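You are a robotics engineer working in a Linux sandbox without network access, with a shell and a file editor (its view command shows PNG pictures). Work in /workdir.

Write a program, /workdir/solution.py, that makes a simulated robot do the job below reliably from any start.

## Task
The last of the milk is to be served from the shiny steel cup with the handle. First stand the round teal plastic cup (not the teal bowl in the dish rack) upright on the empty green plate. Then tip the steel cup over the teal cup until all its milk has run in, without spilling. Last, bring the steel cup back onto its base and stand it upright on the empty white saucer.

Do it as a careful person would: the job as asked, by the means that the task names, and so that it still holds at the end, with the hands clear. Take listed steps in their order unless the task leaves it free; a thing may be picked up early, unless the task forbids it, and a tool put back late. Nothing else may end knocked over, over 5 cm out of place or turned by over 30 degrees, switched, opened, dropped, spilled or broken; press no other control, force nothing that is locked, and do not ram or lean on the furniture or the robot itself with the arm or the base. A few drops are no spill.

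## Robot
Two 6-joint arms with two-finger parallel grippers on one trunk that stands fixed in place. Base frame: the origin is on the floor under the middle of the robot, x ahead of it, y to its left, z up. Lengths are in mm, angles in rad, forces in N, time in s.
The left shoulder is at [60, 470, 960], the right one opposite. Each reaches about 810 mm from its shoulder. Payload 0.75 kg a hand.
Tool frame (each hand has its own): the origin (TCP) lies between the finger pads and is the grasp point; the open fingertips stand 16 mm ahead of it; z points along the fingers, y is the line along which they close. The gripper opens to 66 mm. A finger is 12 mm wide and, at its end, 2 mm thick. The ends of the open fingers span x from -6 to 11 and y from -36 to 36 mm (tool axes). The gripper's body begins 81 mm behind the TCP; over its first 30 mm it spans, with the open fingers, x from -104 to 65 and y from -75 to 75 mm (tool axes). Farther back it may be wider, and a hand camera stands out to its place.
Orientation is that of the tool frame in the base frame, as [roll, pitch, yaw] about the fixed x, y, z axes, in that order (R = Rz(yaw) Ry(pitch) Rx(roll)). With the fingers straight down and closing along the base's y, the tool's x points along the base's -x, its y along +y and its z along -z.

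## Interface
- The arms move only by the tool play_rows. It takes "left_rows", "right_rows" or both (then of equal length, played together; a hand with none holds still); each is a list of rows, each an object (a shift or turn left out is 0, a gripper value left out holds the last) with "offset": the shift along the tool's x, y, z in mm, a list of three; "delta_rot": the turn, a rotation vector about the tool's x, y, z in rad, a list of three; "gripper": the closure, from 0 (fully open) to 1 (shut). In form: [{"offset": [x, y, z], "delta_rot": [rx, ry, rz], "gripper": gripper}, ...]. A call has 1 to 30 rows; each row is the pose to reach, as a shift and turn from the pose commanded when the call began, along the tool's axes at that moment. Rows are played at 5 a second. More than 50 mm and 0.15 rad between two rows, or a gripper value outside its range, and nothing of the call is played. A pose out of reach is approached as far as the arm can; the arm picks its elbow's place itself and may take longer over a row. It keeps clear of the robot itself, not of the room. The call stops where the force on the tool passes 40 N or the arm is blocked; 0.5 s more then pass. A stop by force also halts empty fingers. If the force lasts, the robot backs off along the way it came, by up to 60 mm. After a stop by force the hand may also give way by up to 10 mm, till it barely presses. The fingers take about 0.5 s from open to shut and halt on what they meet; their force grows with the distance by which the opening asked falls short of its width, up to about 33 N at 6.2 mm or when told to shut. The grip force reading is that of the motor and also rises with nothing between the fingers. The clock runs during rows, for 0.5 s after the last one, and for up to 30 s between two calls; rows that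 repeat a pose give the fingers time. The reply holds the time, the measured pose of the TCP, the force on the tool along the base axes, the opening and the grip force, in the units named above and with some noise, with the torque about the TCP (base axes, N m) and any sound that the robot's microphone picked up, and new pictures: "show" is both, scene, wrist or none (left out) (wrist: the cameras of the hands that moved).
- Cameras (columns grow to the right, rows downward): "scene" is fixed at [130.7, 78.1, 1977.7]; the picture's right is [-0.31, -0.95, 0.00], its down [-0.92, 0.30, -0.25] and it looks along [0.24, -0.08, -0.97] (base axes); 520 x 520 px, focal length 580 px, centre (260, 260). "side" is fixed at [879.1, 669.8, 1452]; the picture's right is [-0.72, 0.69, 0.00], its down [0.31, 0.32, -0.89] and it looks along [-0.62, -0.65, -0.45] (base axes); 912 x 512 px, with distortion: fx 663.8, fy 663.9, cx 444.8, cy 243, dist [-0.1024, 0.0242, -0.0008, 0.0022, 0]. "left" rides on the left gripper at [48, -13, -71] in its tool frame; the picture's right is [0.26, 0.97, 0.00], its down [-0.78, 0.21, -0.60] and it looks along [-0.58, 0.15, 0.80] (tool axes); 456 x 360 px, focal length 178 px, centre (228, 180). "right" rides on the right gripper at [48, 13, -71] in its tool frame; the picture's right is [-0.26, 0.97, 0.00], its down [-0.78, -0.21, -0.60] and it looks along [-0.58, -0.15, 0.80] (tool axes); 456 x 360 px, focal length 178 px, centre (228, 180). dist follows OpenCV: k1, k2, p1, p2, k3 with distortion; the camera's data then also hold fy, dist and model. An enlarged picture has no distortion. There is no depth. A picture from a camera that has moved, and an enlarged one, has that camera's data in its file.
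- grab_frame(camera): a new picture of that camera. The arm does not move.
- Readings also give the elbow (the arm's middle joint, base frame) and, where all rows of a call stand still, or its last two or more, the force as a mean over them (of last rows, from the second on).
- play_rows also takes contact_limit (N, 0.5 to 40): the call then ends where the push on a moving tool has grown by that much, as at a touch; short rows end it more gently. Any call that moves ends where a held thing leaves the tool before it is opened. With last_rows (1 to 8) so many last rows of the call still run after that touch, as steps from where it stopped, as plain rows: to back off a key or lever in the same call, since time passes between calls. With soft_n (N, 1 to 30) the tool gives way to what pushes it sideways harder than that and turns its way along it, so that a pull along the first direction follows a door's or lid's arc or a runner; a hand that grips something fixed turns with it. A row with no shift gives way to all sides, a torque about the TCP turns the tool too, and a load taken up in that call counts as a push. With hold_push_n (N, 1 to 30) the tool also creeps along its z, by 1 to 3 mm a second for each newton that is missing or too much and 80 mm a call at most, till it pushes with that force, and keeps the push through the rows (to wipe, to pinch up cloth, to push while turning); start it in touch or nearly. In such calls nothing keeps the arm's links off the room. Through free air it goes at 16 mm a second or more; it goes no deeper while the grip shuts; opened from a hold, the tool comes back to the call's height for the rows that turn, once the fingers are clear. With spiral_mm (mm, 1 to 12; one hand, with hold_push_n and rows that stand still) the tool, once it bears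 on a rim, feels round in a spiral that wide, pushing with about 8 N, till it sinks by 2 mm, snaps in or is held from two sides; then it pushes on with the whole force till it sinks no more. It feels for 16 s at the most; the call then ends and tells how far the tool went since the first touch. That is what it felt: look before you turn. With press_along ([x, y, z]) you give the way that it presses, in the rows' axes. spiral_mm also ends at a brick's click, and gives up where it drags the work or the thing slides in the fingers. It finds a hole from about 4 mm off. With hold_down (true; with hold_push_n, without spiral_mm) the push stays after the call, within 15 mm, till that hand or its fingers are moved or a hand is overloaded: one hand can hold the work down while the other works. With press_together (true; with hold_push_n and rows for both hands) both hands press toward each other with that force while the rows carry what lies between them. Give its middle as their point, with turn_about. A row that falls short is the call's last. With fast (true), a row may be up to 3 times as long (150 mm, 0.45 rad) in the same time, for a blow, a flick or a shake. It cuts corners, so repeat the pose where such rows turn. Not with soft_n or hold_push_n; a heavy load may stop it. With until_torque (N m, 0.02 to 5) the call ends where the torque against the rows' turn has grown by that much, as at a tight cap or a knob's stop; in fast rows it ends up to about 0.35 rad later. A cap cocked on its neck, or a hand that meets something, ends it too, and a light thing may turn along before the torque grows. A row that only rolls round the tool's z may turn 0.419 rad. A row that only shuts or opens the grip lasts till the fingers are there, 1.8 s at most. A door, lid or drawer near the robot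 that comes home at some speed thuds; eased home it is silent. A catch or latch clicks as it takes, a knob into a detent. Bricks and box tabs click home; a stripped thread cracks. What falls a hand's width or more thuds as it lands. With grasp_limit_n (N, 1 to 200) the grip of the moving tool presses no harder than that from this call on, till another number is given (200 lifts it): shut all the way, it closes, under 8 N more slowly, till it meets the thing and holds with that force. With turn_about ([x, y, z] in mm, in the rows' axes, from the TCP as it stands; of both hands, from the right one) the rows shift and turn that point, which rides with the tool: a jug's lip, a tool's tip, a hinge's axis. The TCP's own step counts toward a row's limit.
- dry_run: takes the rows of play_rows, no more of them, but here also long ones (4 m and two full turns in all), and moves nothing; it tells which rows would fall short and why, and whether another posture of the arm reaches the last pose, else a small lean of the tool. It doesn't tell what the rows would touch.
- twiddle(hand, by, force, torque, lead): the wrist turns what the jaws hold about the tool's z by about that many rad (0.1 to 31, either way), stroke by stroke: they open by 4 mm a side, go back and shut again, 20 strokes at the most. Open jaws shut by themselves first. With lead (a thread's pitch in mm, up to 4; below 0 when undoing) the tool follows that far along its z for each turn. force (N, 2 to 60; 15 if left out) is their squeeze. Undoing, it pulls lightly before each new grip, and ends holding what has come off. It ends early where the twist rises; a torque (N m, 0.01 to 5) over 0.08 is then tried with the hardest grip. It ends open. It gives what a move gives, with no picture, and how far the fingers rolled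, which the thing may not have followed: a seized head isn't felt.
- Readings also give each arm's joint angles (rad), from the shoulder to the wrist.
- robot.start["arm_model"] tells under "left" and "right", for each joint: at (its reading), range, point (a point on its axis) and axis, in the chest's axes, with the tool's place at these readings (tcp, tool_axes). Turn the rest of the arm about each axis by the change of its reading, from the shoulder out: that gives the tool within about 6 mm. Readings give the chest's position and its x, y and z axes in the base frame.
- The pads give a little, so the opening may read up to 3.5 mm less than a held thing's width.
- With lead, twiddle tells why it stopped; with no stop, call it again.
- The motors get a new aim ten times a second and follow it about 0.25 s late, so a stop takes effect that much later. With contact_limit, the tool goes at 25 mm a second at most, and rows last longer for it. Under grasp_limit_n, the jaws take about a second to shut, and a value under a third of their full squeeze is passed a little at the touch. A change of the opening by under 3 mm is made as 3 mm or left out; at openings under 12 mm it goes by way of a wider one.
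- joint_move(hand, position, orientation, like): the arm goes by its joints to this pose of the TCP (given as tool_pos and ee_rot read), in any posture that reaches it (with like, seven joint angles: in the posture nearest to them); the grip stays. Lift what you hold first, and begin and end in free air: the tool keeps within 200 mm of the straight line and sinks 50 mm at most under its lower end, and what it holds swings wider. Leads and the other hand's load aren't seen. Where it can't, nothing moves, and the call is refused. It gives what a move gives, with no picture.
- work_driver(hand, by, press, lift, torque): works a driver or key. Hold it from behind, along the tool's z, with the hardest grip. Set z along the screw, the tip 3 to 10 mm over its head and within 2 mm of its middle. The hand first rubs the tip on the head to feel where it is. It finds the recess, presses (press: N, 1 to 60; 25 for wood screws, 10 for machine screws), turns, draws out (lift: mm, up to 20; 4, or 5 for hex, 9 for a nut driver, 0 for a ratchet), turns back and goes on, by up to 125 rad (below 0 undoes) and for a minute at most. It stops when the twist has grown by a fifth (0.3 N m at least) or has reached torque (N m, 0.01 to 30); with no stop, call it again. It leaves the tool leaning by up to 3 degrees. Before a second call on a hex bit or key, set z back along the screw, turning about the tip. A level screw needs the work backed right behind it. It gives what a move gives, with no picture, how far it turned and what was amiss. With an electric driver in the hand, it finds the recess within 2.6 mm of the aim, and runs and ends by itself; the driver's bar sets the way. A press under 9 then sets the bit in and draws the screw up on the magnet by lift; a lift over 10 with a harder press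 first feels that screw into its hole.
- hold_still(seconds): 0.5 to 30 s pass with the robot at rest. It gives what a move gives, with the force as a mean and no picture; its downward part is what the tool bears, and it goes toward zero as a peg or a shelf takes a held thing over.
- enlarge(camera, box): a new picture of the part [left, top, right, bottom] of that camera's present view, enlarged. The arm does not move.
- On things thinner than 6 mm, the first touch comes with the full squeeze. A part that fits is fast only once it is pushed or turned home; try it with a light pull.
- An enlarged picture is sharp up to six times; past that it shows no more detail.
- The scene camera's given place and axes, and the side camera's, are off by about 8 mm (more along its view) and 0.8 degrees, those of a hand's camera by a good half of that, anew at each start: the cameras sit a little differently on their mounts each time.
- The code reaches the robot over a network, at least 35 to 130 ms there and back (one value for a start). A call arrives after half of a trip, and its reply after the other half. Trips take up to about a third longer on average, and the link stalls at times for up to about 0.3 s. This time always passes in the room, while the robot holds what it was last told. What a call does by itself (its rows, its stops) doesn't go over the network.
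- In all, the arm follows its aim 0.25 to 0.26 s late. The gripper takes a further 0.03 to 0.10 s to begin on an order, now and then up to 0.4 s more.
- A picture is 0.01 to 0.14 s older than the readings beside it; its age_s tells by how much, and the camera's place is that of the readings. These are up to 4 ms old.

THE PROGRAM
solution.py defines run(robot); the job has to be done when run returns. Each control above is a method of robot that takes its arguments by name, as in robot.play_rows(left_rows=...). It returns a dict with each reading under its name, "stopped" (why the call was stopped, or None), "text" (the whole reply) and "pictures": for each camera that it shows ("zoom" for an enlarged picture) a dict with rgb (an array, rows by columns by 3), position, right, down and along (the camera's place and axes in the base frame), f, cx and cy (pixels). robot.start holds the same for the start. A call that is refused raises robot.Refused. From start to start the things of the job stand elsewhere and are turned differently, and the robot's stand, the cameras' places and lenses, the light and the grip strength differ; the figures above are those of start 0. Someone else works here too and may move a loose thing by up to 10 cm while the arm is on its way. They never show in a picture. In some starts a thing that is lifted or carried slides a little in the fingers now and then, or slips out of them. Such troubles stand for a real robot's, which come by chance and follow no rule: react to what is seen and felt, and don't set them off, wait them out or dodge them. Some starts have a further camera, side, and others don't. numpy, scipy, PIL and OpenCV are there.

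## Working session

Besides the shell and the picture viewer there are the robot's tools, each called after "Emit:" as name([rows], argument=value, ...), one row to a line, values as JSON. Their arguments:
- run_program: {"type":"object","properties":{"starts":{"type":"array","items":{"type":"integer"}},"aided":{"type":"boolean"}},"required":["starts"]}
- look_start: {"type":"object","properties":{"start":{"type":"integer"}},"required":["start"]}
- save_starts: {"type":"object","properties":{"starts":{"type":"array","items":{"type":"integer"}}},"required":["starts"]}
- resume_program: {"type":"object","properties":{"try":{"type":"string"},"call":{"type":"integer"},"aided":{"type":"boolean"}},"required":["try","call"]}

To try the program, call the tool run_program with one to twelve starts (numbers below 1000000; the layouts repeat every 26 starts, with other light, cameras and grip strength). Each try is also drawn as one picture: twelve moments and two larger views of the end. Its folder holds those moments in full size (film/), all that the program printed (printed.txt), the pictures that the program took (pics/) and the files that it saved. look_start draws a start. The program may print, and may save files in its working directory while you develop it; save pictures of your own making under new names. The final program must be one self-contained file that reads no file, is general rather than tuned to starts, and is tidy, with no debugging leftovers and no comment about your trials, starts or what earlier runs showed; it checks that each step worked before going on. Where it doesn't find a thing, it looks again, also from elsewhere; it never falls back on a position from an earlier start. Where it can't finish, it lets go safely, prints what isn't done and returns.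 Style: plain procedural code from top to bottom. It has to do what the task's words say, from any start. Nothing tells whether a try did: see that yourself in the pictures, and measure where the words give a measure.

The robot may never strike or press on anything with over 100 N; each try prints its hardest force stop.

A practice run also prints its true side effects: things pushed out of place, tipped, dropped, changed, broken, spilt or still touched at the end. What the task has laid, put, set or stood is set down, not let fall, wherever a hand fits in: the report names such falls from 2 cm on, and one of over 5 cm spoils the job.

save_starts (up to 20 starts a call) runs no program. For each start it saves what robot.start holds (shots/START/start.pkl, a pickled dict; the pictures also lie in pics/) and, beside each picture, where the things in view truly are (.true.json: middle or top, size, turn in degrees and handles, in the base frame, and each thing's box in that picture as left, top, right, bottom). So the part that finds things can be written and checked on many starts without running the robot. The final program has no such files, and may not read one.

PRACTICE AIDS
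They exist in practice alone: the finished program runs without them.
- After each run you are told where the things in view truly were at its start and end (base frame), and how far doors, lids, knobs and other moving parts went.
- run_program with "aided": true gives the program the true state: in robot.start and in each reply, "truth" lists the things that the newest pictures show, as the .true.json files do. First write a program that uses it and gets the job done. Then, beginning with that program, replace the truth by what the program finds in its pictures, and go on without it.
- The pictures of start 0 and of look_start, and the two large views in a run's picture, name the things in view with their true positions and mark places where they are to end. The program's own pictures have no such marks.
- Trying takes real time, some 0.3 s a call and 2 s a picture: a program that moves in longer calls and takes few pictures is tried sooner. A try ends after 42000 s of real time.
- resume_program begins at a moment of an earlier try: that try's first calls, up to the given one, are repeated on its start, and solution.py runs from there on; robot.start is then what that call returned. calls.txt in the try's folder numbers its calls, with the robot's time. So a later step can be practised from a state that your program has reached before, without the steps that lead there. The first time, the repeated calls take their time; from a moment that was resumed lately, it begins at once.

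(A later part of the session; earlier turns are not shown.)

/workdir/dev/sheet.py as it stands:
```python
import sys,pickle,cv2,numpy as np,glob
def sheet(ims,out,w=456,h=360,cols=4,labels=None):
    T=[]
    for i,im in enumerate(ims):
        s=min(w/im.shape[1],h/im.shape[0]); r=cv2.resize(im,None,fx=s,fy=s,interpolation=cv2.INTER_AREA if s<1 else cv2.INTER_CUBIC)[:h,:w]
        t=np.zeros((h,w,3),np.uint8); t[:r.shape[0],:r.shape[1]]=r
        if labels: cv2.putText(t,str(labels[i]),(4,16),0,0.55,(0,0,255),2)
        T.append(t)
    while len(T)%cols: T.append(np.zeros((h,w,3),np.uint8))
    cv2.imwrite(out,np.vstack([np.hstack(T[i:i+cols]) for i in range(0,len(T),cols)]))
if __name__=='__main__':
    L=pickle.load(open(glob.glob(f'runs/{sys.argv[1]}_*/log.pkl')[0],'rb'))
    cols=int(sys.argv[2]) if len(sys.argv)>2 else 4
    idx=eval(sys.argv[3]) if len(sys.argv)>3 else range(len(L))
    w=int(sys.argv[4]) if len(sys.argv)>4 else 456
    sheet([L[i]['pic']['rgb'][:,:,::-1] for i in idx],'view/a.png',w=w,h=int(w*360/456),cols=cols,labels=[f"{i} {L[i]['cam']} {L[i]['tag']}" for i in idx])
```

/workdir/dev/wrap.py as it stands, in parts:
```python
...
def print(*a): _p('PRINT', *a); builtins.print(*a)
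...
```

View /workdir/view/a.png

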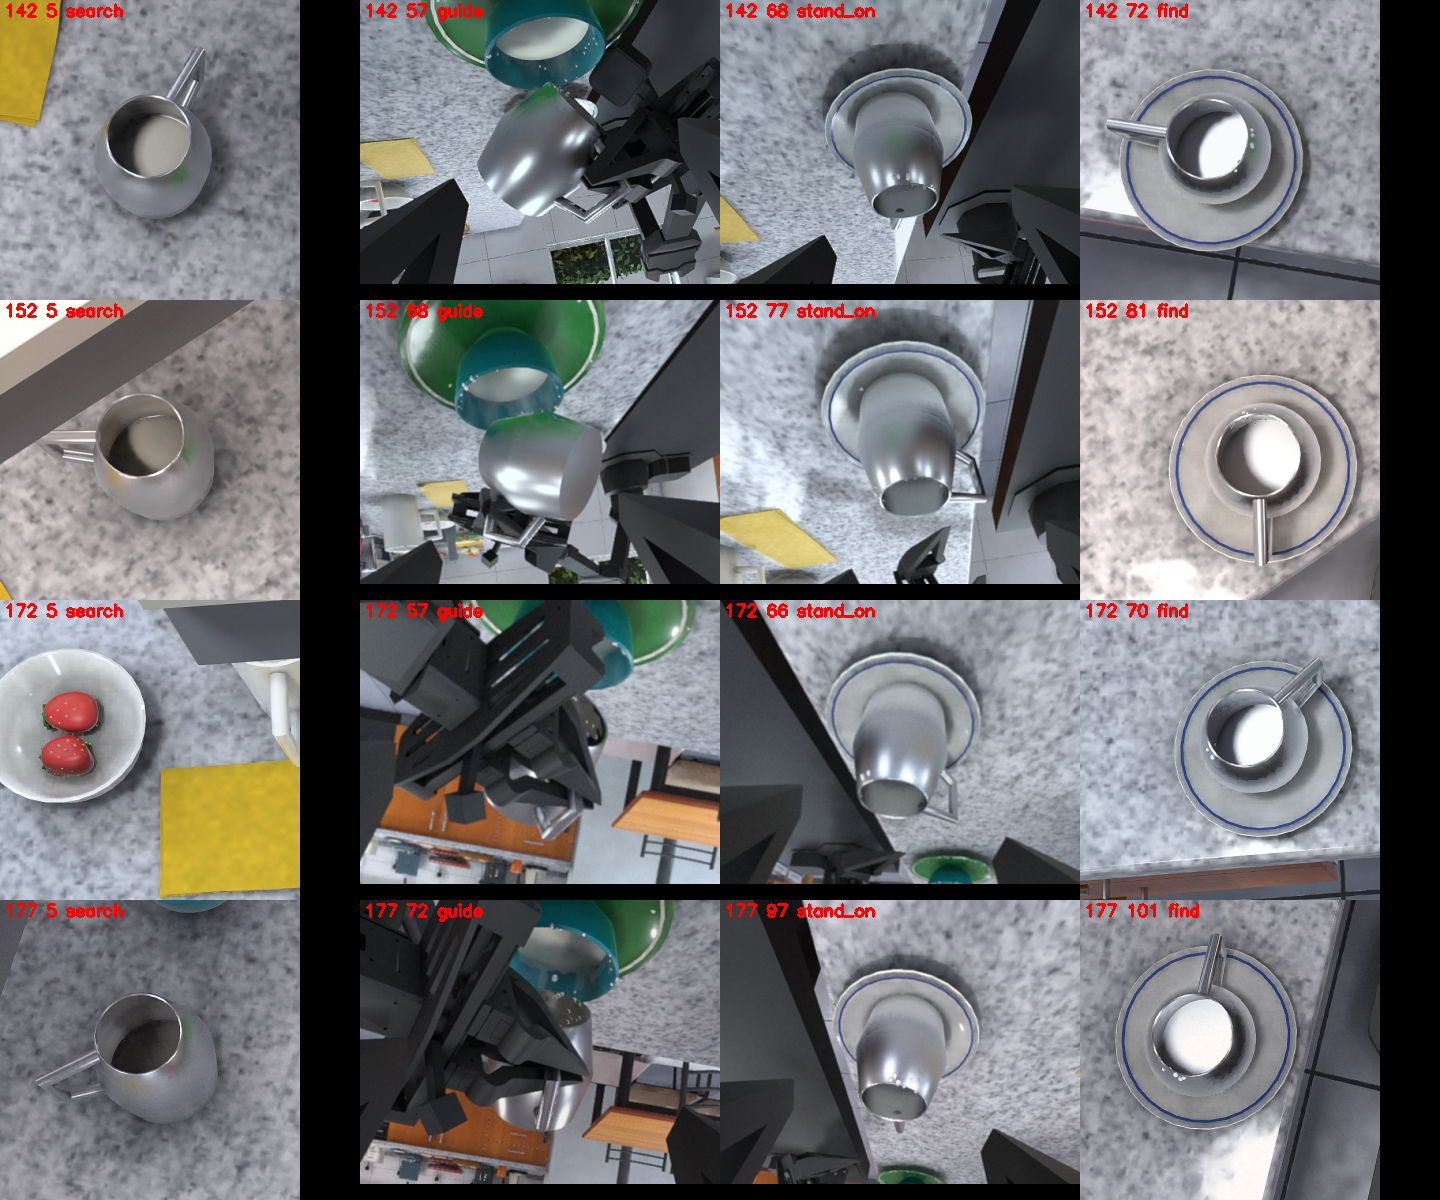

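```bash
cd /workdir; cp dev/prog.py solution.py; for i in 1 2 3; do cp dev/p$i.py dev/p${i}_c11.py; done; cp dev/prog.py dev/prog_c11.py; grep -n "open(\|pickle\|truth" solution.py; md5sum solution.py
```

```text
f4d9e4af5b74f7959d947c1ffe2a637d  solution.py
```

Emit:
run_program(starts=[1040,1041,1043,1044,1046,1047,1049,1050,1051,1053,1055,1059])

```text
start 1040: the program ran to its end; ended at 296 s after 201 calls; force stops 0; side effects: none; picture: runs/060_start1040/film.png
truly, at the start (base frame, mm): plastic cup middle [509.0, -271.0, 925.0], turned 111.0 degrees; bread plate middle [345.0, -33.0, 911.0], turned 155.0 degrees; milk pot middle [567.0, 137.0, 942.0], turned -159.0 degrees; saucer middle [391.0, 285.0, 911.0], turned -105.0 degrees; wiping cloth middle [564.0, 350.0, 901.0], its own corners [[516.0, 451.0, 901.0], [514.0, 253.0, 901.0], [519.0, 250.0, 903.0], [517.0, 449.0, 904.0]], 53% lying open; strawberry middle [625.0, 514.0, 917.0], turned -91.0 degrees; fruit dish middle [640.0, 510.0, 921.0], turned -90.0 degrees; strawberry middle [657.0, 510.0, 920.0], turned -90.0 degrees; pestle middle [620.0, 680.0, 970.0], turned -90.0 degrees; milk jug middle [657.0, 340.0, 960.0], turned 0.0 degrees
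truly, at the end (base frame, mm): plastic cup middle [347.0, -35.0, 934.0], turned 154.0 degrees; bread plate middle [345.0, -33.0, 911.0], turned 155.0 degrees; milk pot middle [379.0, 296.0, 951.0], turned -45.0 degrees; saucer middle [391.0, 285.0, 911.0], turned -105.0 degrees; wiping cloth middle [564.0, 350.0, 901.0], its own corners [[516.0, 451.0, 901.0], [514.0, 253.0, 901.0], [519.0, 250.0, 903.0], [517.0, 449.0, 904.0]], 53% lying open; strawberry middle [625.0, 514.0, 917.0], turned -91.0 degrees; fruit dish middle [640.0, 510.0, 921.0], turned -90.0 degrees; strawberry middle [657.0, 510.0, 920.0], turned -90.0 degrees; pestle middle [620.0, 680.0, 970.0], turned -90.0 degrees; milk jug middle [657.0, 340.0, 960.0], turned 0.0 degrees
truly, parts that move: blender dial turns from 0 (shut) to 120 (open) degrees: 0 at the start, 0 to 0 on the way, 0 at the end; cutlery unit top drawer slides from 0 (shut) to 576 (open) mm: 0 at the start, 0 to 0 on the way, 0 at the end
Done: the milk is in the teal cup on the green plate, and the steel cup stands on the saucer.

start 1041: the program ran to its end; ended at 324 s after 218 calls; force stops 0; side effects: none; picture: runs/060_start1041/film.png
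truly, at the start (base frame, mm): plastic cup middle [590.0, -70.0, 925.0], turned -72.0 degrees; bread plate middle [372.0, -92.0, 911.0], turned -61.0 degrees; milk pot middle [584.0, 68.0, 942.0], turned 167.0 degrees; saucer middle [377.0, 281.0, 911.0], turned 7.0 degrees; balm tin middle [445.0, 16.0, 1589.0], turned -90.0 degrees
truly, at the end (base frame, mm): plastic cup middle [373.0, -92.0, 934.0], turned -47.0 degrees; bread plate middle [372.0, -92.0, 911.0], turned -61.0 degrees; milk pot middle [366.0, 290.0, 951.0], turned -45.0 degrees; saucer middle [377.0, 281.0, 911.0], turned 7.0 degrees; wiping cloth middle [564.0, 350.0, 901.0], its own corners [[516.0, 451.0, 901.0], [514.0, 253.0, 901.0], [519.0, 250.0, 903.0], [517.0, 449.0, 904.0]], 53% lying open; fruit dish middle [640.0, 510.0, 921.0], turned -90.0 degrees; milk jug middle [657.0, 340.0, 960.0], turned 0.0 degrees
Done: the milk is in the teal cup on the green plate, and the steel cup stands on the saucer.

start 1043: the program ran to its end; ended at 289 s after 199 calls; force stops 0; side effects: none; picture: runs/060_start1043/film.png
truly, at the start (base frame, mm): plastic cup middle [664.0, -324.0, 925.0], turned -130.0 degrees; bread plate middle [353.0, -323.0, 911.0], turned 126.0 degrees; milk pot middle [606.0, -157.0, 942.0], turned -61.0 degrees; saucer middle [410.0, 61.0, 911.0], turned -174.0 degrees; pestle middle [620.0, 480.0, 970.0], turned -90.0 degrees; dried chilli middle [560.0, 630.0, 906.0], turned -90.0 degrees; balm tin middle [445.0, -184.0, 1589.0], turned -90.0 degrees; dried chilli middle [595.0, 629.0, 904.0], turned -80.0 degrees
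truly, at the end (base frame, mm): plastic cup middle [359.0, -328.0, 934.0], turned -107.0 degrees; bread plate middle [353.0, -323.0, 911.0], turned 126.0 degrees; milk pot middle [396.0, 63.0, 951.0], turned 12.0 degrees; saucer middle [410.0, 61.0, 911.0], turned -174.0 degrees; pestle middle [620.0, 480.0, 970.0], turned -90.0 degrees; dried chilli middle [560.0, 630.0, 906.0], turned -90.0 degrees; dried chilli middle [595.0, 629.0, 904.0], turned -80.0 degrees; strawberry middle [625.0, 313.0, 917.0], turned -91.0 degrees; fruit dish middle [640.0, 310.0, 921.0], turned -90.0 degrees
truly, parts that move: blender dial turns from 0 (shut) to 120 (open) degrees: 0 at the start, 0 to 0 on the way, 0 at the end
Done: the milk is in the teal cup on the green plate, and the steel cup stands on the saucer.

start 1044: the program ran to its end; ended at 326 s after 231 calls; force stops 0; side effects: none; picture: runs/060_start1044/film.png
truly, at the start (base frame, mm): plastic cup middle [612.0, -278.0, 925.0], turned 14.0 degrees; bread plate middle [378.0, -281.0, 911.0], turned 88.0 degrees; milk pot middle [568.0, -36.0, 942.0], turned 22.0 degrees; saucer middle [417.0, 153.0, 911.0], turned -23.0 degrees; pestle middle [620.0, 580.0, 970.0], turned -90.0 degrees; strawberry middle [625.0, 413.0, 917.0], turned -91.0 degrees; balm tin middle [445.0, -84.0, 1589.0], turned -90.0 degrees; balm tin middle [485.0, -133.0, 1589.0], turned -90.0 degrees; fruit dish middle [640.0, 410.0, 921.0], turned -90.0 degrees
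truly, at the end (base frame, mm): plastic cup middle [382.0, -280.0, 934.0], turned 37.0 degrees; bread plate middle [378.0, -281.0, 911.0], turned 88.0 degrees; milk pot middle [404.0, 149.0, 951.0], turned 2.0 degrees; saucer middle [417.0, 153.0, 911.0], turned -23.0 degrees; fruit dish middle [640.0, 410.0, 921.0], turned -90.0 degrees; wiping cloth middle [564.0, 250.0, 901.0], its own corners [[516.0, 351.0, 901.0], [514.0, 152.0, 901.0], [519.0, 150.0, 903.0], [517.0, 349.0, 904.0]], 53% lying open
Trying again, because the right arm does not reach the white saucer
Done: the milk is in the teal cup on the green plate, and the steel cup stands on the saucer.

start 1046: the program ran to its end; ended at 241 s after 154 calls; force stops 0; side effects: none; picture: runs/060_start1046/film.png
truly, at the start (base frame, mm): plastic cup middle [614.0, -17.0, 925.0], turned 148.0 degrees; bread plate middle [348.0, -22.0, 911.0], turned 73.0 degrees; milk pot middle [519.0, 192.0, 942.0], turned -91.0 degrees; saucer middle [322.0, 193.0, 911.0], turned -108.0 degrees
truly, at the end (base frame, mm): plastic cup middle [352.0, -19.0, 934.0], turned -119.0 degrees; bread plate middle [348.0, -22.0, 911.0], turned 73.0 degrees; milk pot middle [315.0, 203.0, 951.0], turned -61.0 degrees; saucer middle [322.0, 193.0, 911.0], turned -108.0 degrees; wiping cloth middle [564.0, 450.0, 901.0], its own corners [[516.0, 551.0, 901.0], [514.0, 353.0, 901.0], [519.0, 350.0, 903.0], [517.0, 549.0, 904.0]], 53% lying open; milk jug middle [657.0, 440.0, 960.0], turned 0.0 degrees; strawberry middle [625.0, 614.0, 917.0], turned -91.0 degrees; fruit dish middle [640.0, 610.0, 921.0], turned -90.0 degrees
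Done: the milk is in the teal cup on the green plate, and the steel cup stands on the saucer.

start 1047: the program ran to its end; ended at 329 s after 206 calls; force stops 0; side effects: none; picture: runs/060_start1047/film.png
truly, at the start (base frame, mm): plastic cup middle [652.0, -313.0, 925.0], turned -112.0 degrees; bread plate middle [364.0, -283.0, 911.0], turned 165.0 degrees; milk pot middle [600.0, -149.0, 942.0], turned -127.0 degrees; saucer middle [349.0, 81.0, 911.0], turned 39.0 degrees; pestle middle [620.0, 480.0, 970.0], turned -90.0 degrees; dried chilli middle [560.0, 630.0, 906.0], turned -90.0 degrees; dried chilli middle [595.0, 629.0, 904.0], turned -80.0 degrees
truly, at the end (base frame, mm): plastic cup middle [370.0, -285.0, 934.0], turned -84.0 degrees; bread plate middle [364.0, -283.0, 911.0], turned 165.0 degrees; milk pot middle [333.0, 85.0, 951.0], turned -6.0 degrees; saucer middle [349.0, 81.0, 911.0], turned 39.0 degrees; pestle middle [620.0, 480.0, 970.0], turned -90.0 degrees; dried chilli middle [560.0, 630.0, 906.0], turned -90.0 degrees; dried chilli middle [595.0, 629.0, 904.0], turned -80.0 degrees; strawberry middle [625.0, 314.0, 917.0], turned -91.0 degrees; fruit dish middle [640.0, 310.0, 921.0], turned -90.0 degrees
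Trying again, because the teal cup is not where it was
Done: the milk is in the teal cup on the green plate, and the steel cup stands on the saucer.

start 1049: the program ran to its end; ended at 227 s after 148 calls; force stops 0; side effects: none; picture: runs/060_start1049/film.png
truly, at the start (base frame, mm): plastic cup middle [674.0, -377.0, 925.0], turned 57.0 degrees; bread plate middle [343.0, -263.0, 911.0], turned 175.0 degrees; milk pot middle [598.0, -198.0, 942.0], turned -15.0 degrees; saucer middle [329.0, 49.0, 911.0], turned 17.0 degrees; pestle middle [620.0, 480.0, 970.0], turned -90.0 degrees; dried chilli middle [560.0, 630.0, 906.0], turned -90.0 degrees; dried chilli middle [595.0, 629.0, 904.0], turned -80.0 degrees
truly, at the end (base frame, mm): plastic cup middle [349.0, -269.0, 934.0], turned 91.0 degrees; bread plate middle [343.0, -263.0, 911.0], turned 175.0 degrees; milk pot middle [313.0, 44.0, 951.0], turned 24.0 degrees; saucer middle [329.0, 49.0, 911.0], turned 17.0 degrees; pestle middle [620.0, 480.0, 970.0], turned -90.0 degrees; dried chilli middle [560.0, 630.0, 906.0], turned -90.0 degrees; dried chilli middle [595.0, 629.0, 904.0], turned -80.0 degrees; strawberry middle [625.0, 313.0, 917.0], turned -91.0 degrees; fruit dish middle [640.0, 310.0, 921.0], turned -90.0 degrees
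Done: the milk is in the teal cup on the green plate, and the steel cup stands on the saucer.

start 1050: the program ran to its end; ended at 319 s after 218 calls; force stops 0; side effects: none; picture: runs/060_start1050/film.png
truly, at the start (base frame, mm): plastic cup middle [618.0, -243.0, 925.0], turned -159.0 degrees; bread plate middle [356.0, -194.0, 911.0], turned -153.0 degrees; milk pot middle [453.0, 32.0, 942.0], turned -30.0 degrees; saucer middle [320.0, 210.0, 911.0], turned 97.0 degrees; pestle middle [620.0, 580.0, 970.0], turned -90.0 degrees; strawberry middle [625.0, 413.0, 917.0], turned -91.0 degrees; fruit dish middle [640.0, 410.0, 921.0], turned -90.0 degrees
truly, at the end (base frame, mm): plastic cup middle [358.0, -200.0, 934.0], turned -143.0 degrees; bread plate middle [356.0, -194.0, 911.0], turned -153.0 degrees; milk pot middle [306.0, 213.0, 951.0], turned -29.0 degrees; saucer middle [320.0, 210.0, 911.0], turned 97.0 degrees; pestle middle [620.0, 580.0, 970.0], turned -90.0 degrees; strawberry middle [625.0, 413.0, 917.0], turned -91.0 degrees; fruit dish middle [640.0, 410.0, 921.0], turned -90.0 degrees; wiping cloth middle [564.0, 250.0, 901.0], its own corners [[516.0, 351.0, 901.0], [514.0, 152.0, 901.0], [519.0, 150.0, 903.0], [517.0, 349.0, 904.0]], 53% lying open; strawberry middle [657.0, 410.0, 920.0], turned -90.0 degrees
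truly, parts that move: cutlery unit top drawer slides from 0 (shut) to 576 (open) mm: 0 at the start, 0 to 0 on the way, 0 at the end; blender dial turns from 0 (shut) to 120 (open) degrees: 0 at the start, 0 to 0 on the way, 0 at the end
Trying again, because the right arm does not reach the white saucer
Trying again, because the steel cup is not where it was
Done: the milk is in the teal cup on the green plate, and the steel cup stands on the saucer.

start 1051: the program ran to its end; ended at 285 s after 190 calls; force stops 0; side effects: none; picture: runs/060_start1051/film.png
truly, at the start (base frame, mm): plastic cup middle [568.0, -280.0, 925.0], turned 28.0 degrees; bread plate middle [347.0, -73.0, 911.0], turned 88.0 degrees; milk pot middle [615.0, 14.0, 942.0], turned 56.0 degrees; saucer middle [349.0, 195.0, 911.0], turned -6.0 degrees; wiping cloth middle [564.0, 350.0, 901.0], its own corners [[516.0, 451.0, 901.0], [514.0, 252.0, 901.0], [519.0, 250.0, 903.0], [517.0, 449.0, 904.0]], 53% lying open; strawberry middle [625.0, 513.0, 917.0], turned -91.0 degrees; fruit dish middle [640.0, 510.0, 921.0], turned -90.0 degrees; pestle middle [620.0, 680.0, 970.0], turned -90.0 degrees
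truly, at the end (base frame, mm): plastic cup middle [348.0, -80.0, 934.0], turned 60.0 degrees; bread plate middle [347.0, -73.0, 911.0], turned 88.0 degrees; milk pot middle [335.0, 197.0, 951.0], turned -28.0 degrees; saucer middle [349.0, 195.0, 911.0], turned -6.0 degrees; wiping cloth middle [564.0, 350.0, 901.0], its own corners [[516.0, 451.0, 901.0], [514.0, 252.0, 901.0], [519.0, 250.0, 903.0], [517.0, 449.0, 904.0]], 53% lying open; strawberry middle [625.0, 513.0, 917.0], turned -91.0 degrees; fruit dish middle [640.0, 510.0, 921.0], turned -90.0 degrees; strawberry middle [657.0, 510.0, 920.0], turned -90.0 degrees; pestle middle [620.0, 680.0, 970.0], turned -90.0 degrees; milk jug middle [657.0, 340.0, 960.0], turned 0.0 degrees
Done: the milk is in the teal cup on the green plate, and the steel cup stands on the saucer.

start 1053: the program ran to its end; ended at 437 s after 297 calls; force stops 0; side effects: none; picture: runs/060_start1053/film.png
truly, at the start (base frame, mm): plastic cup middle [461.0, -168.0, 925.0], turned 151.0 degrees; bread plate middle [413.0, 23.0, 911.0], turned 10.0 degrees; milk pot middle [675.0, 179.0, 942.0], turned 165.0 degrees; saucer middle [422.0, 232.0, 911.0], turned -172.0 degrees
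truly, at the end (base frame, mm): plastic cup middle [414.0, 26.0, 934.0], turned -179.0 degrees; bread plate middle [413.0, 23.0, 911.0], turned 10.0 degrees; milk pot middle [420.0, 245.0, 951.0], turned -76.0 degrees; saucer middle [422.0, 232.0, 911.0], turned -172.0 degrees; wiping cloth middle [614.0, 400.0, 901.0], its own corners [[566.0, 501.0, 901.0], [564.0, 303.0, 901.0], [569.0, 300.0, 903.0], [567.0, 499.0, 904.0]], 53% lying open
truly, parts that move: blender dial turns from 0 (shut) to 120 (open) degrees: 0 at the start, 0 to 0 on the way, 0 at the end; cutlery unit top drawer slides from 0 (shut) to 576 (open) mm: 0 at the start, 0 to 0 on the way, 0 at the end
Trying again, because the steel cup has turned in the fingers
Done: the milk is in the teal cup on the green plate, and the steel cup stands on the saucer.

start 1055: the program ran to its end; ended at 270 s after 173 calls; force stops 0; side effects: none; picture: runs/060_start1055/film.png
truly, at the start (base frame, mm): plastic cup middle [615.0, -86.0, 925.0], turned 89.0 degrees; bread plate middle [343.0, -60.0, 911.0], turned -5.0 degrees; milk pot middle [533.0, 119.0, 942.0], turned -3.0 degrees; saucer middle [323.0, 237.0, 911.0], turned -94.0 degrees; wiping cloth middle [564.0, 350.0, 901.0], its own corners [[516.0, 451.0, 901.0], [514.0, 253.0, 901.0], [519.0, 250.0, 903.0], [517.0, 449.0, 904.0]], 53% lying open; strawberry middle [625.0, 514.0, 917.0], turned -91.0 degrees; fruit dish middle [640.0, 510.0, 921.0], turned -90.0 degrees; strawberry middle [657.0, 510.0, 920.0], turned -90.0 degrees; pestle middle [620.0, 680.0, 970.0], turned -90.0 degrees; milk jug middle [657.0, 340.0, 960.0], turned 0.0 degrees
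truly, at the end (base frame, mm): plastic cup middle [343.0, -58.0, 934.0], turned 122.0 degrees; bread plate middle [343.0, -60.0, 911.0], turned -5.0 degrees; milk pot middle [311.0, 243.0, 951.0], turned -35.0 degrees; saucer middle [323.0, 237.0, 911.0], turned -94.0 degrees; wiping cloth middle [564.0, 350.0, 901.0], its own corners [[516.0, 451.0, 901.0], [514.0, 253.0, 901.0], [519.0, 250.0, 903.0], [517.0, 449.0, 904.0]], 53% lying open; strawberry middle [625.0, 514.0, 917.0], turned -91.0 degrees; fruit dish middle [640.0, 510.0, 921.0], turned -90.0 degrees; strawberry middle [657.0, 510.0, 920.0], turned -90.0 degrees; pestle middle [620.0, 680.0, 970.0], turned -90.0 degrees; milk jug middle [657.0, 340.0, 960.0], turned 0.0 degrees
Trying again, because the teal cup is not where it was
Done: the milk is in the teal cup on the green plate, and the steel cup stands on the saucer.

start 1059: the program ran to its end; ended at 418 s after 270 calls; force stops 0; side effects: none; picture: runs/060_start1059/film.png
truly, at the start (base frame, mm): plastic cup middle [634.0, -245.0, 925.0], turned -63.0 degrees; bread plate middle [347.0, -233.0, 911.0], turned 104.0 degrees; milk pot middle [586.0, 36.0, 942.0], turned 153.0 degrees; saucer middle [382.0, 184.0, 911.0], turned -163.0 degrees; pestle middle [620.0, 580.0, 970.0], turned -90.0 degrees; strawberry middle [625.0, 413.0, 917.0], turned -91.0 degrees; balm tin middle [445.0, -84.0, 1589.0], turned -90.0 degrees; fruit dish middle [640.0, 410.0, 921.0], turned -90.0 degrees
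truly, at the end (base frame, mm): plastic cup middle [350.0, -237.0, 934.0], turned -48.0 degrees; bread plate middle [347.0, -233.0, 911.0], turned 104.0 degrees; milk pot middle [366.0, 182.0, 951.0], turned -4.0 degrees; saucer middle [382.0, 184.0, 911.0], turned -163.0 degrees; pestle middle [620.0, 580.0, 970.0], turned -90.0 degrees; strawberry middle [625.0, 413.0, 917.0], turned -91.0 degrees; fruit dish middle [640.0, 410.0, 921.0], turned -90.0 degrees; wiping cloth middle [564.0, 250.0, 901.0], its own corners [[516.0, 351.0, 901.0], [514.0, 152.0, 901.0], [519.0, 150.0, 903.0], [517.0, 349.0, 904.0]], 53% lying open; strawberry middle [657.0, 410.0, 920.0], turned -90.0 degrees
truly, parts that move: blender dial turns from 0 (shut) to 120 (open) degrees: 0 at the start, 0 to 0 on the way, 0 at the end
Trying again, because the right arm does not reach the white saucer
Done: the milk is in the teal cup on the green plate, and the steel cup stands on the saucer.
```

```bash
cd /workdir; md5sum solution.py dev/prog.py; ls -d runs/06*; export OMP_NUM_THREADS=1 PYTHONPATH=$PYTHONPATH:dev; cat > dev/ends.py <<'E'
import sys, glob, cv2, numpy as np
from sheet import sheet
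ims=[];lab=[]
for d in sorted(sum((glob.glob(f'runs/{p}_*') for p in sys.argv[1:]), [])):
    f=sorted(glob.glob(d+'/film/*.png'))[-1]
    ims.append(cv2.imread(f)[:,120:520]); lab.append(d[5:])
sheet(ims,'view/a.png',w=400,h=400,cols=4,labels=lab)
E
python3 dev/ends.py 060; ls runs/060_start1053/pics | head -5;  ls runs/060_start1053/pics | wc -l
```

```text
f4d9e4af5b74f7959d947c1ffe2a637d  solution.py
f4d9e4af5b74f7959d947c1ffe2a637d  dev/prog.py
runs/060_start1040
runs/060_start1041
runs/060_start1043
runs/060_start1044
runs/060_start1046
runs/060_start1047
runs/060_start1049
runs/060_start1050
runs/060_start1051
runs/060_start1053
runs/060_start1055
runs/060_start1059
000_left.json
000_left.png
000_right.json
000_right.png
000_scene.json
194
```

View /workdir/view/a.png

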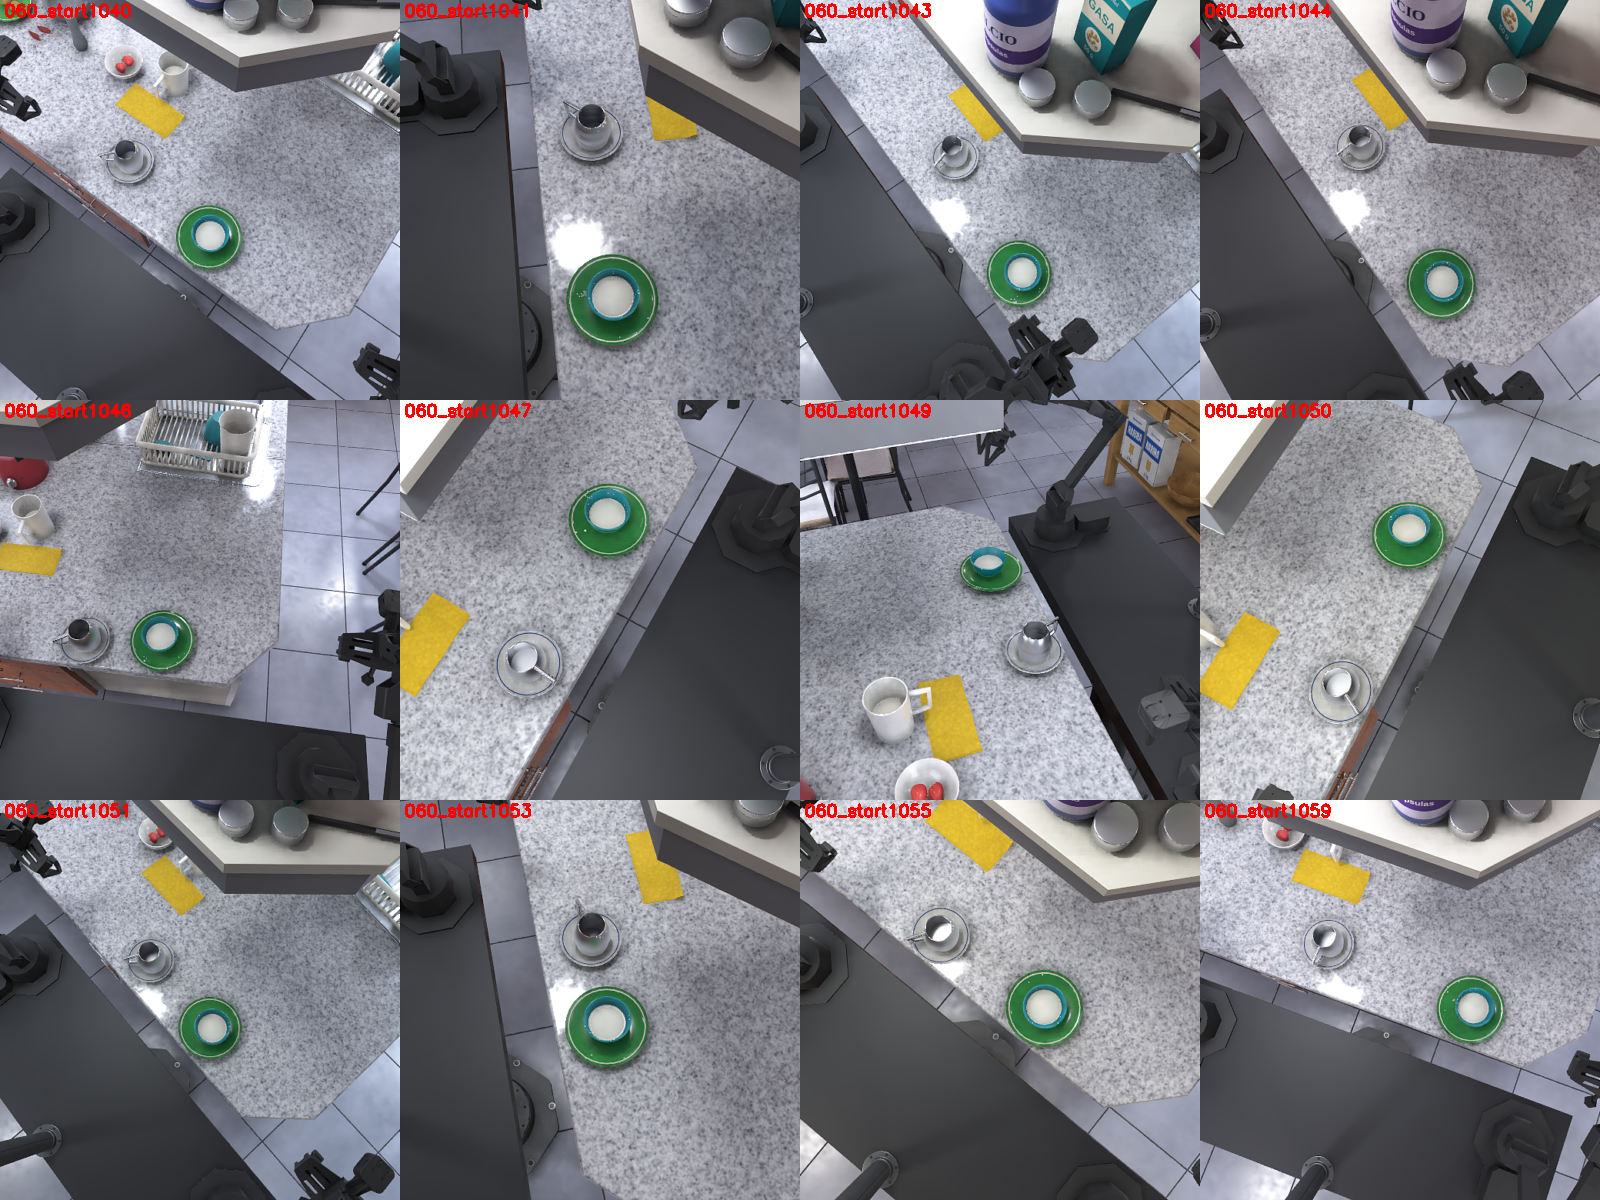

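```bash
cd /workdir; export OMP_NUM_THREADS=1 PYTHONPATH=$PYTHONPATH:dev; ls runs/060_start1041/pics | grep png | tail -7; cat > dev/plates.py <<'E'
import sys, glob, cv2, numpy as np
from sheet import sheet
ims=[];lab=[]
for d in sorted(sum((glob.glob(f'runs/{p}_*') for p in sys.argv[1:]), [])):
    fs=sorted(glob.glob(d+'/pics/*zoom*.png'))
    best=None
    for f in fs[-7:]:
        im=cv2.imread(f).astype(int); g=((im[...,1]>1.2*im[...,2])&(im[...,1]>1.2*im[...,0]))
        h,w=g.shape
        ys,xs=np.nonzero(g)
        if len(ys)>500 and ys.min()>2 and xs.min()>2 and ys.max()<h-3 and xs.max()<w-3 and (best is None or g.mean()>best[0]): best=(g.mean(),f,(ys.min(),ys.max(),xs.min(),xs.max()))
    if best is None: print('none',d); continue
    y0,y1,x0,x1=best[2]
    ims.append(cv2.imread(best[1])[max(y0-25,0):y1+25,max(x0-25,0):x1+25]); lab.append(d[5:])
sheet(ims,'view/a.png',w=390,h=390,cols=4,labels=lab)
E
python3 dev/plates.py 060
```

```text
225_zoom.png
244_zoom.png
247_zoom.png
248_zoom.png
249_zoom.png
250_zoom.png
251_zoom.png
```

View /workdir/view/a.png

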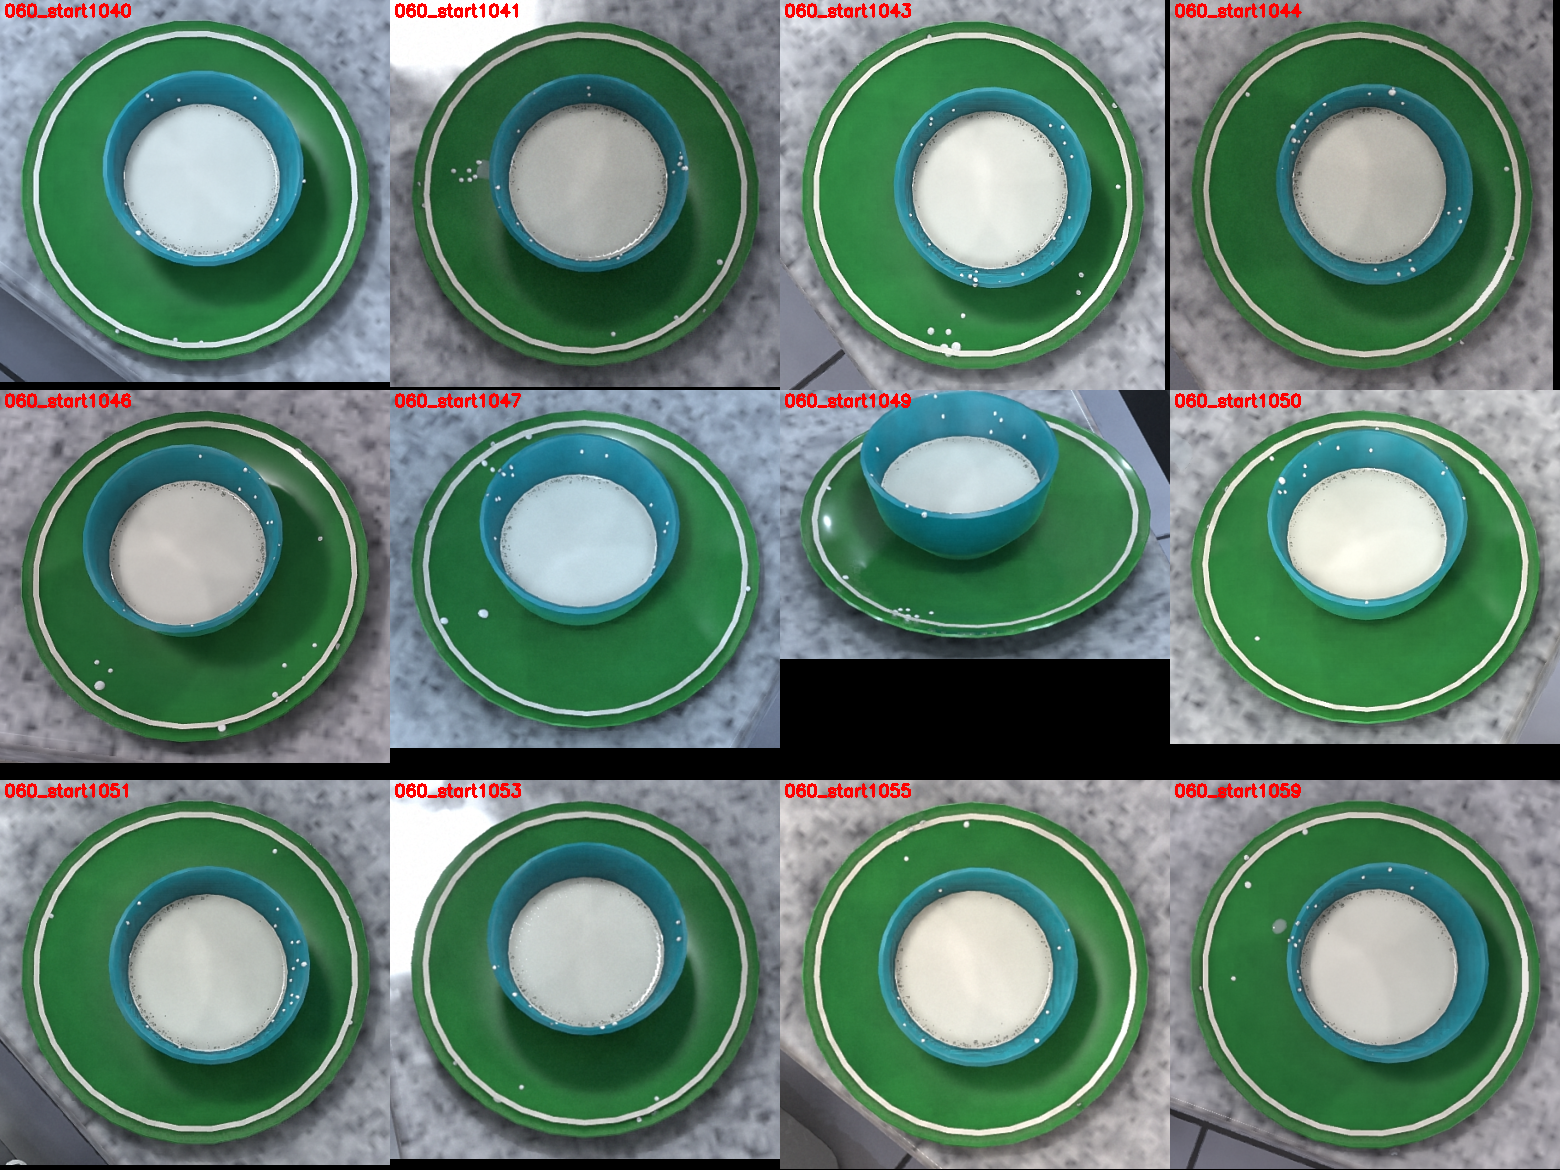

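View /workdir/runs/060_start1053/film.png

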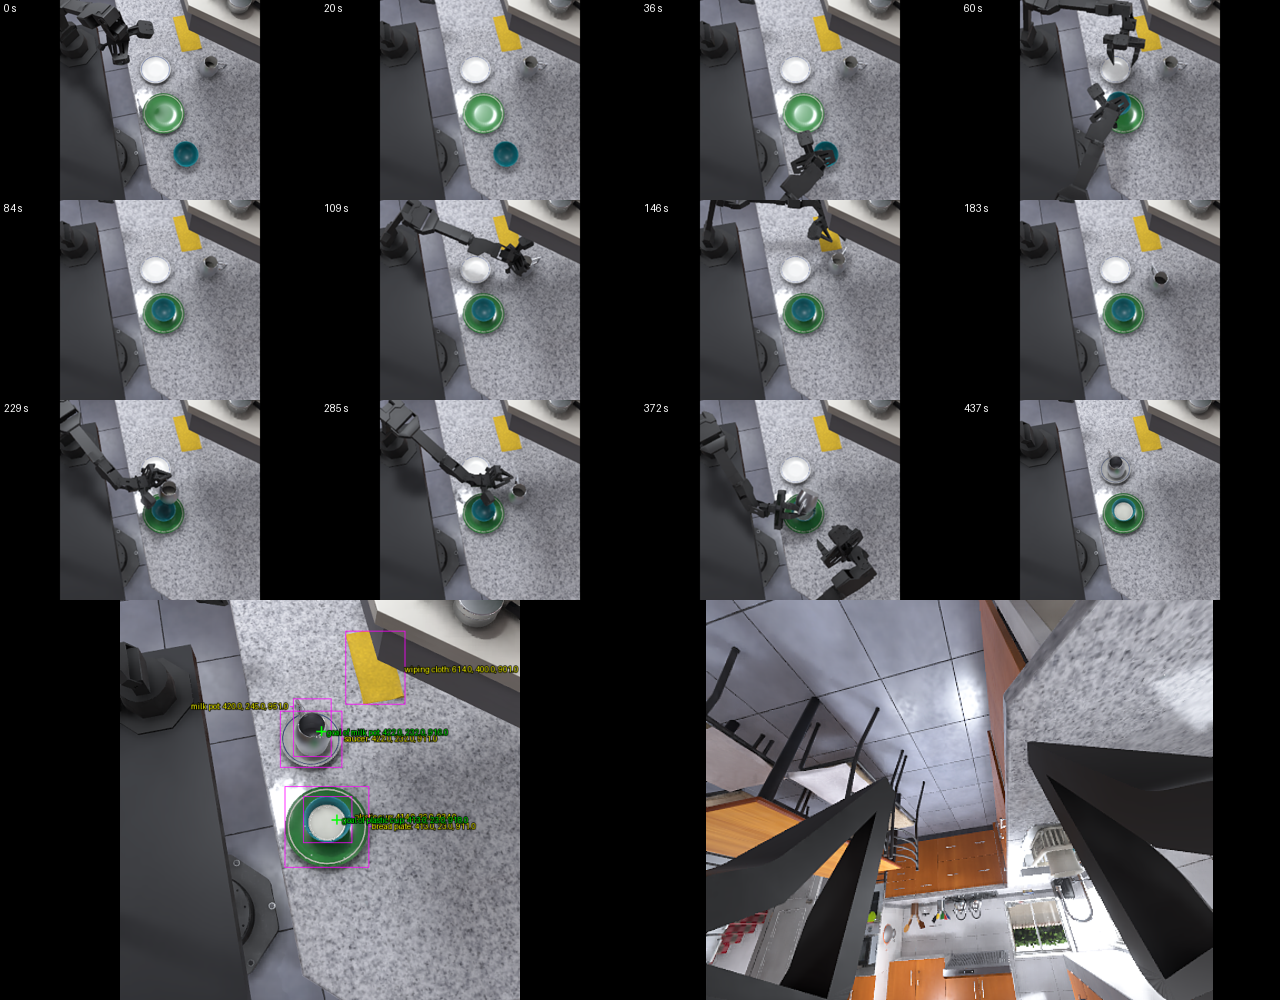

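```bash
cd /workdir; sed -n 1,3p runs/060_start1053/calls.txt | cut -c1-200; wc -l runs/060_start1053/calls.txt; ls runs/060_start1053/pics | grep png | tr '\n' ' ' | sed 's/_zoom.png//g'; echo; ls runs/060_start1050/pics | grep png | tr '\n' ' ' | sed 's/_zoom.png//g'
```

```text
1 1.8 s play_rows
2 1.9 s enlarge
3 4.0 s play_rows
297 runs/060_start1053/calls.txt
000_left.png 000_right.png 000_scene.png 000_side.png 002 004 007 009 010_scene.png 011 014 017 018_scene.png 019 020_scene.png 021 022_scene.png 023 024 027 029 033 049 050 053 054 065 069 070 071 072 076 078 081 084 085 107 108 110 111 113 116 119 122 124 151 152 153 154 156 159 161 165 167 188 189 191 192 197 198 201 202 235 236 237 238 241 243 245 248 250 270 271 274 275 278 279 281 282 286 287 289 290 293 294 305 306 309 310 312 313 331 335 336 337 338 339 
000_left.png 000_right.png 000_scene.png 000_side.png 002 005 007 009 010_scene.png 011 013 016 017_scene.png 018 019_scene.png 020 021_scene.png 022 025 027 031 048 049 051 052 065 069 070 071 072 076 079 081 085 087 109 110 113 114 118 119 121 122 125 126 129 130 132 133 171 172 173 174 176 179 181 183 184 185 186 187_scene.png 188 190 192 194 199 220 221 223 224 243 247 248 249 250 251 
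```

```bash
cd /workdir; export OMP_NUM_THREADS=1 PYTHONPATH=$PYTHONPATH:dev; cat > dev/pp.py <<'E'
import sys, glob, cv2
from sheet import sheet
d=glob.glob(f'runs/*{sys.argv[1]}')[-1]; lo,hi=int(sys.argv[2]),int(sys.argv[3])
fs=[f for f in sorted(glob.glob(d+'/pics/*.png')) if lo<=int(f.split('/')[-1][:3])<=hi]
w=int(sys.argv[5]) if len(sys.argv)>5 else 300
sheet([cv2.imread(f) for f in fs],'view/a.png',w=w,h=int(w*0.82),cols=int(sys.argv[4]) if len(sys.argv)>4 else 5,labels=[f.split('/')[-1][:-4] for f in fs])
E
python3 dev/pp.py 060_start1050 174 194 4 300
```

```text
(no output)
```

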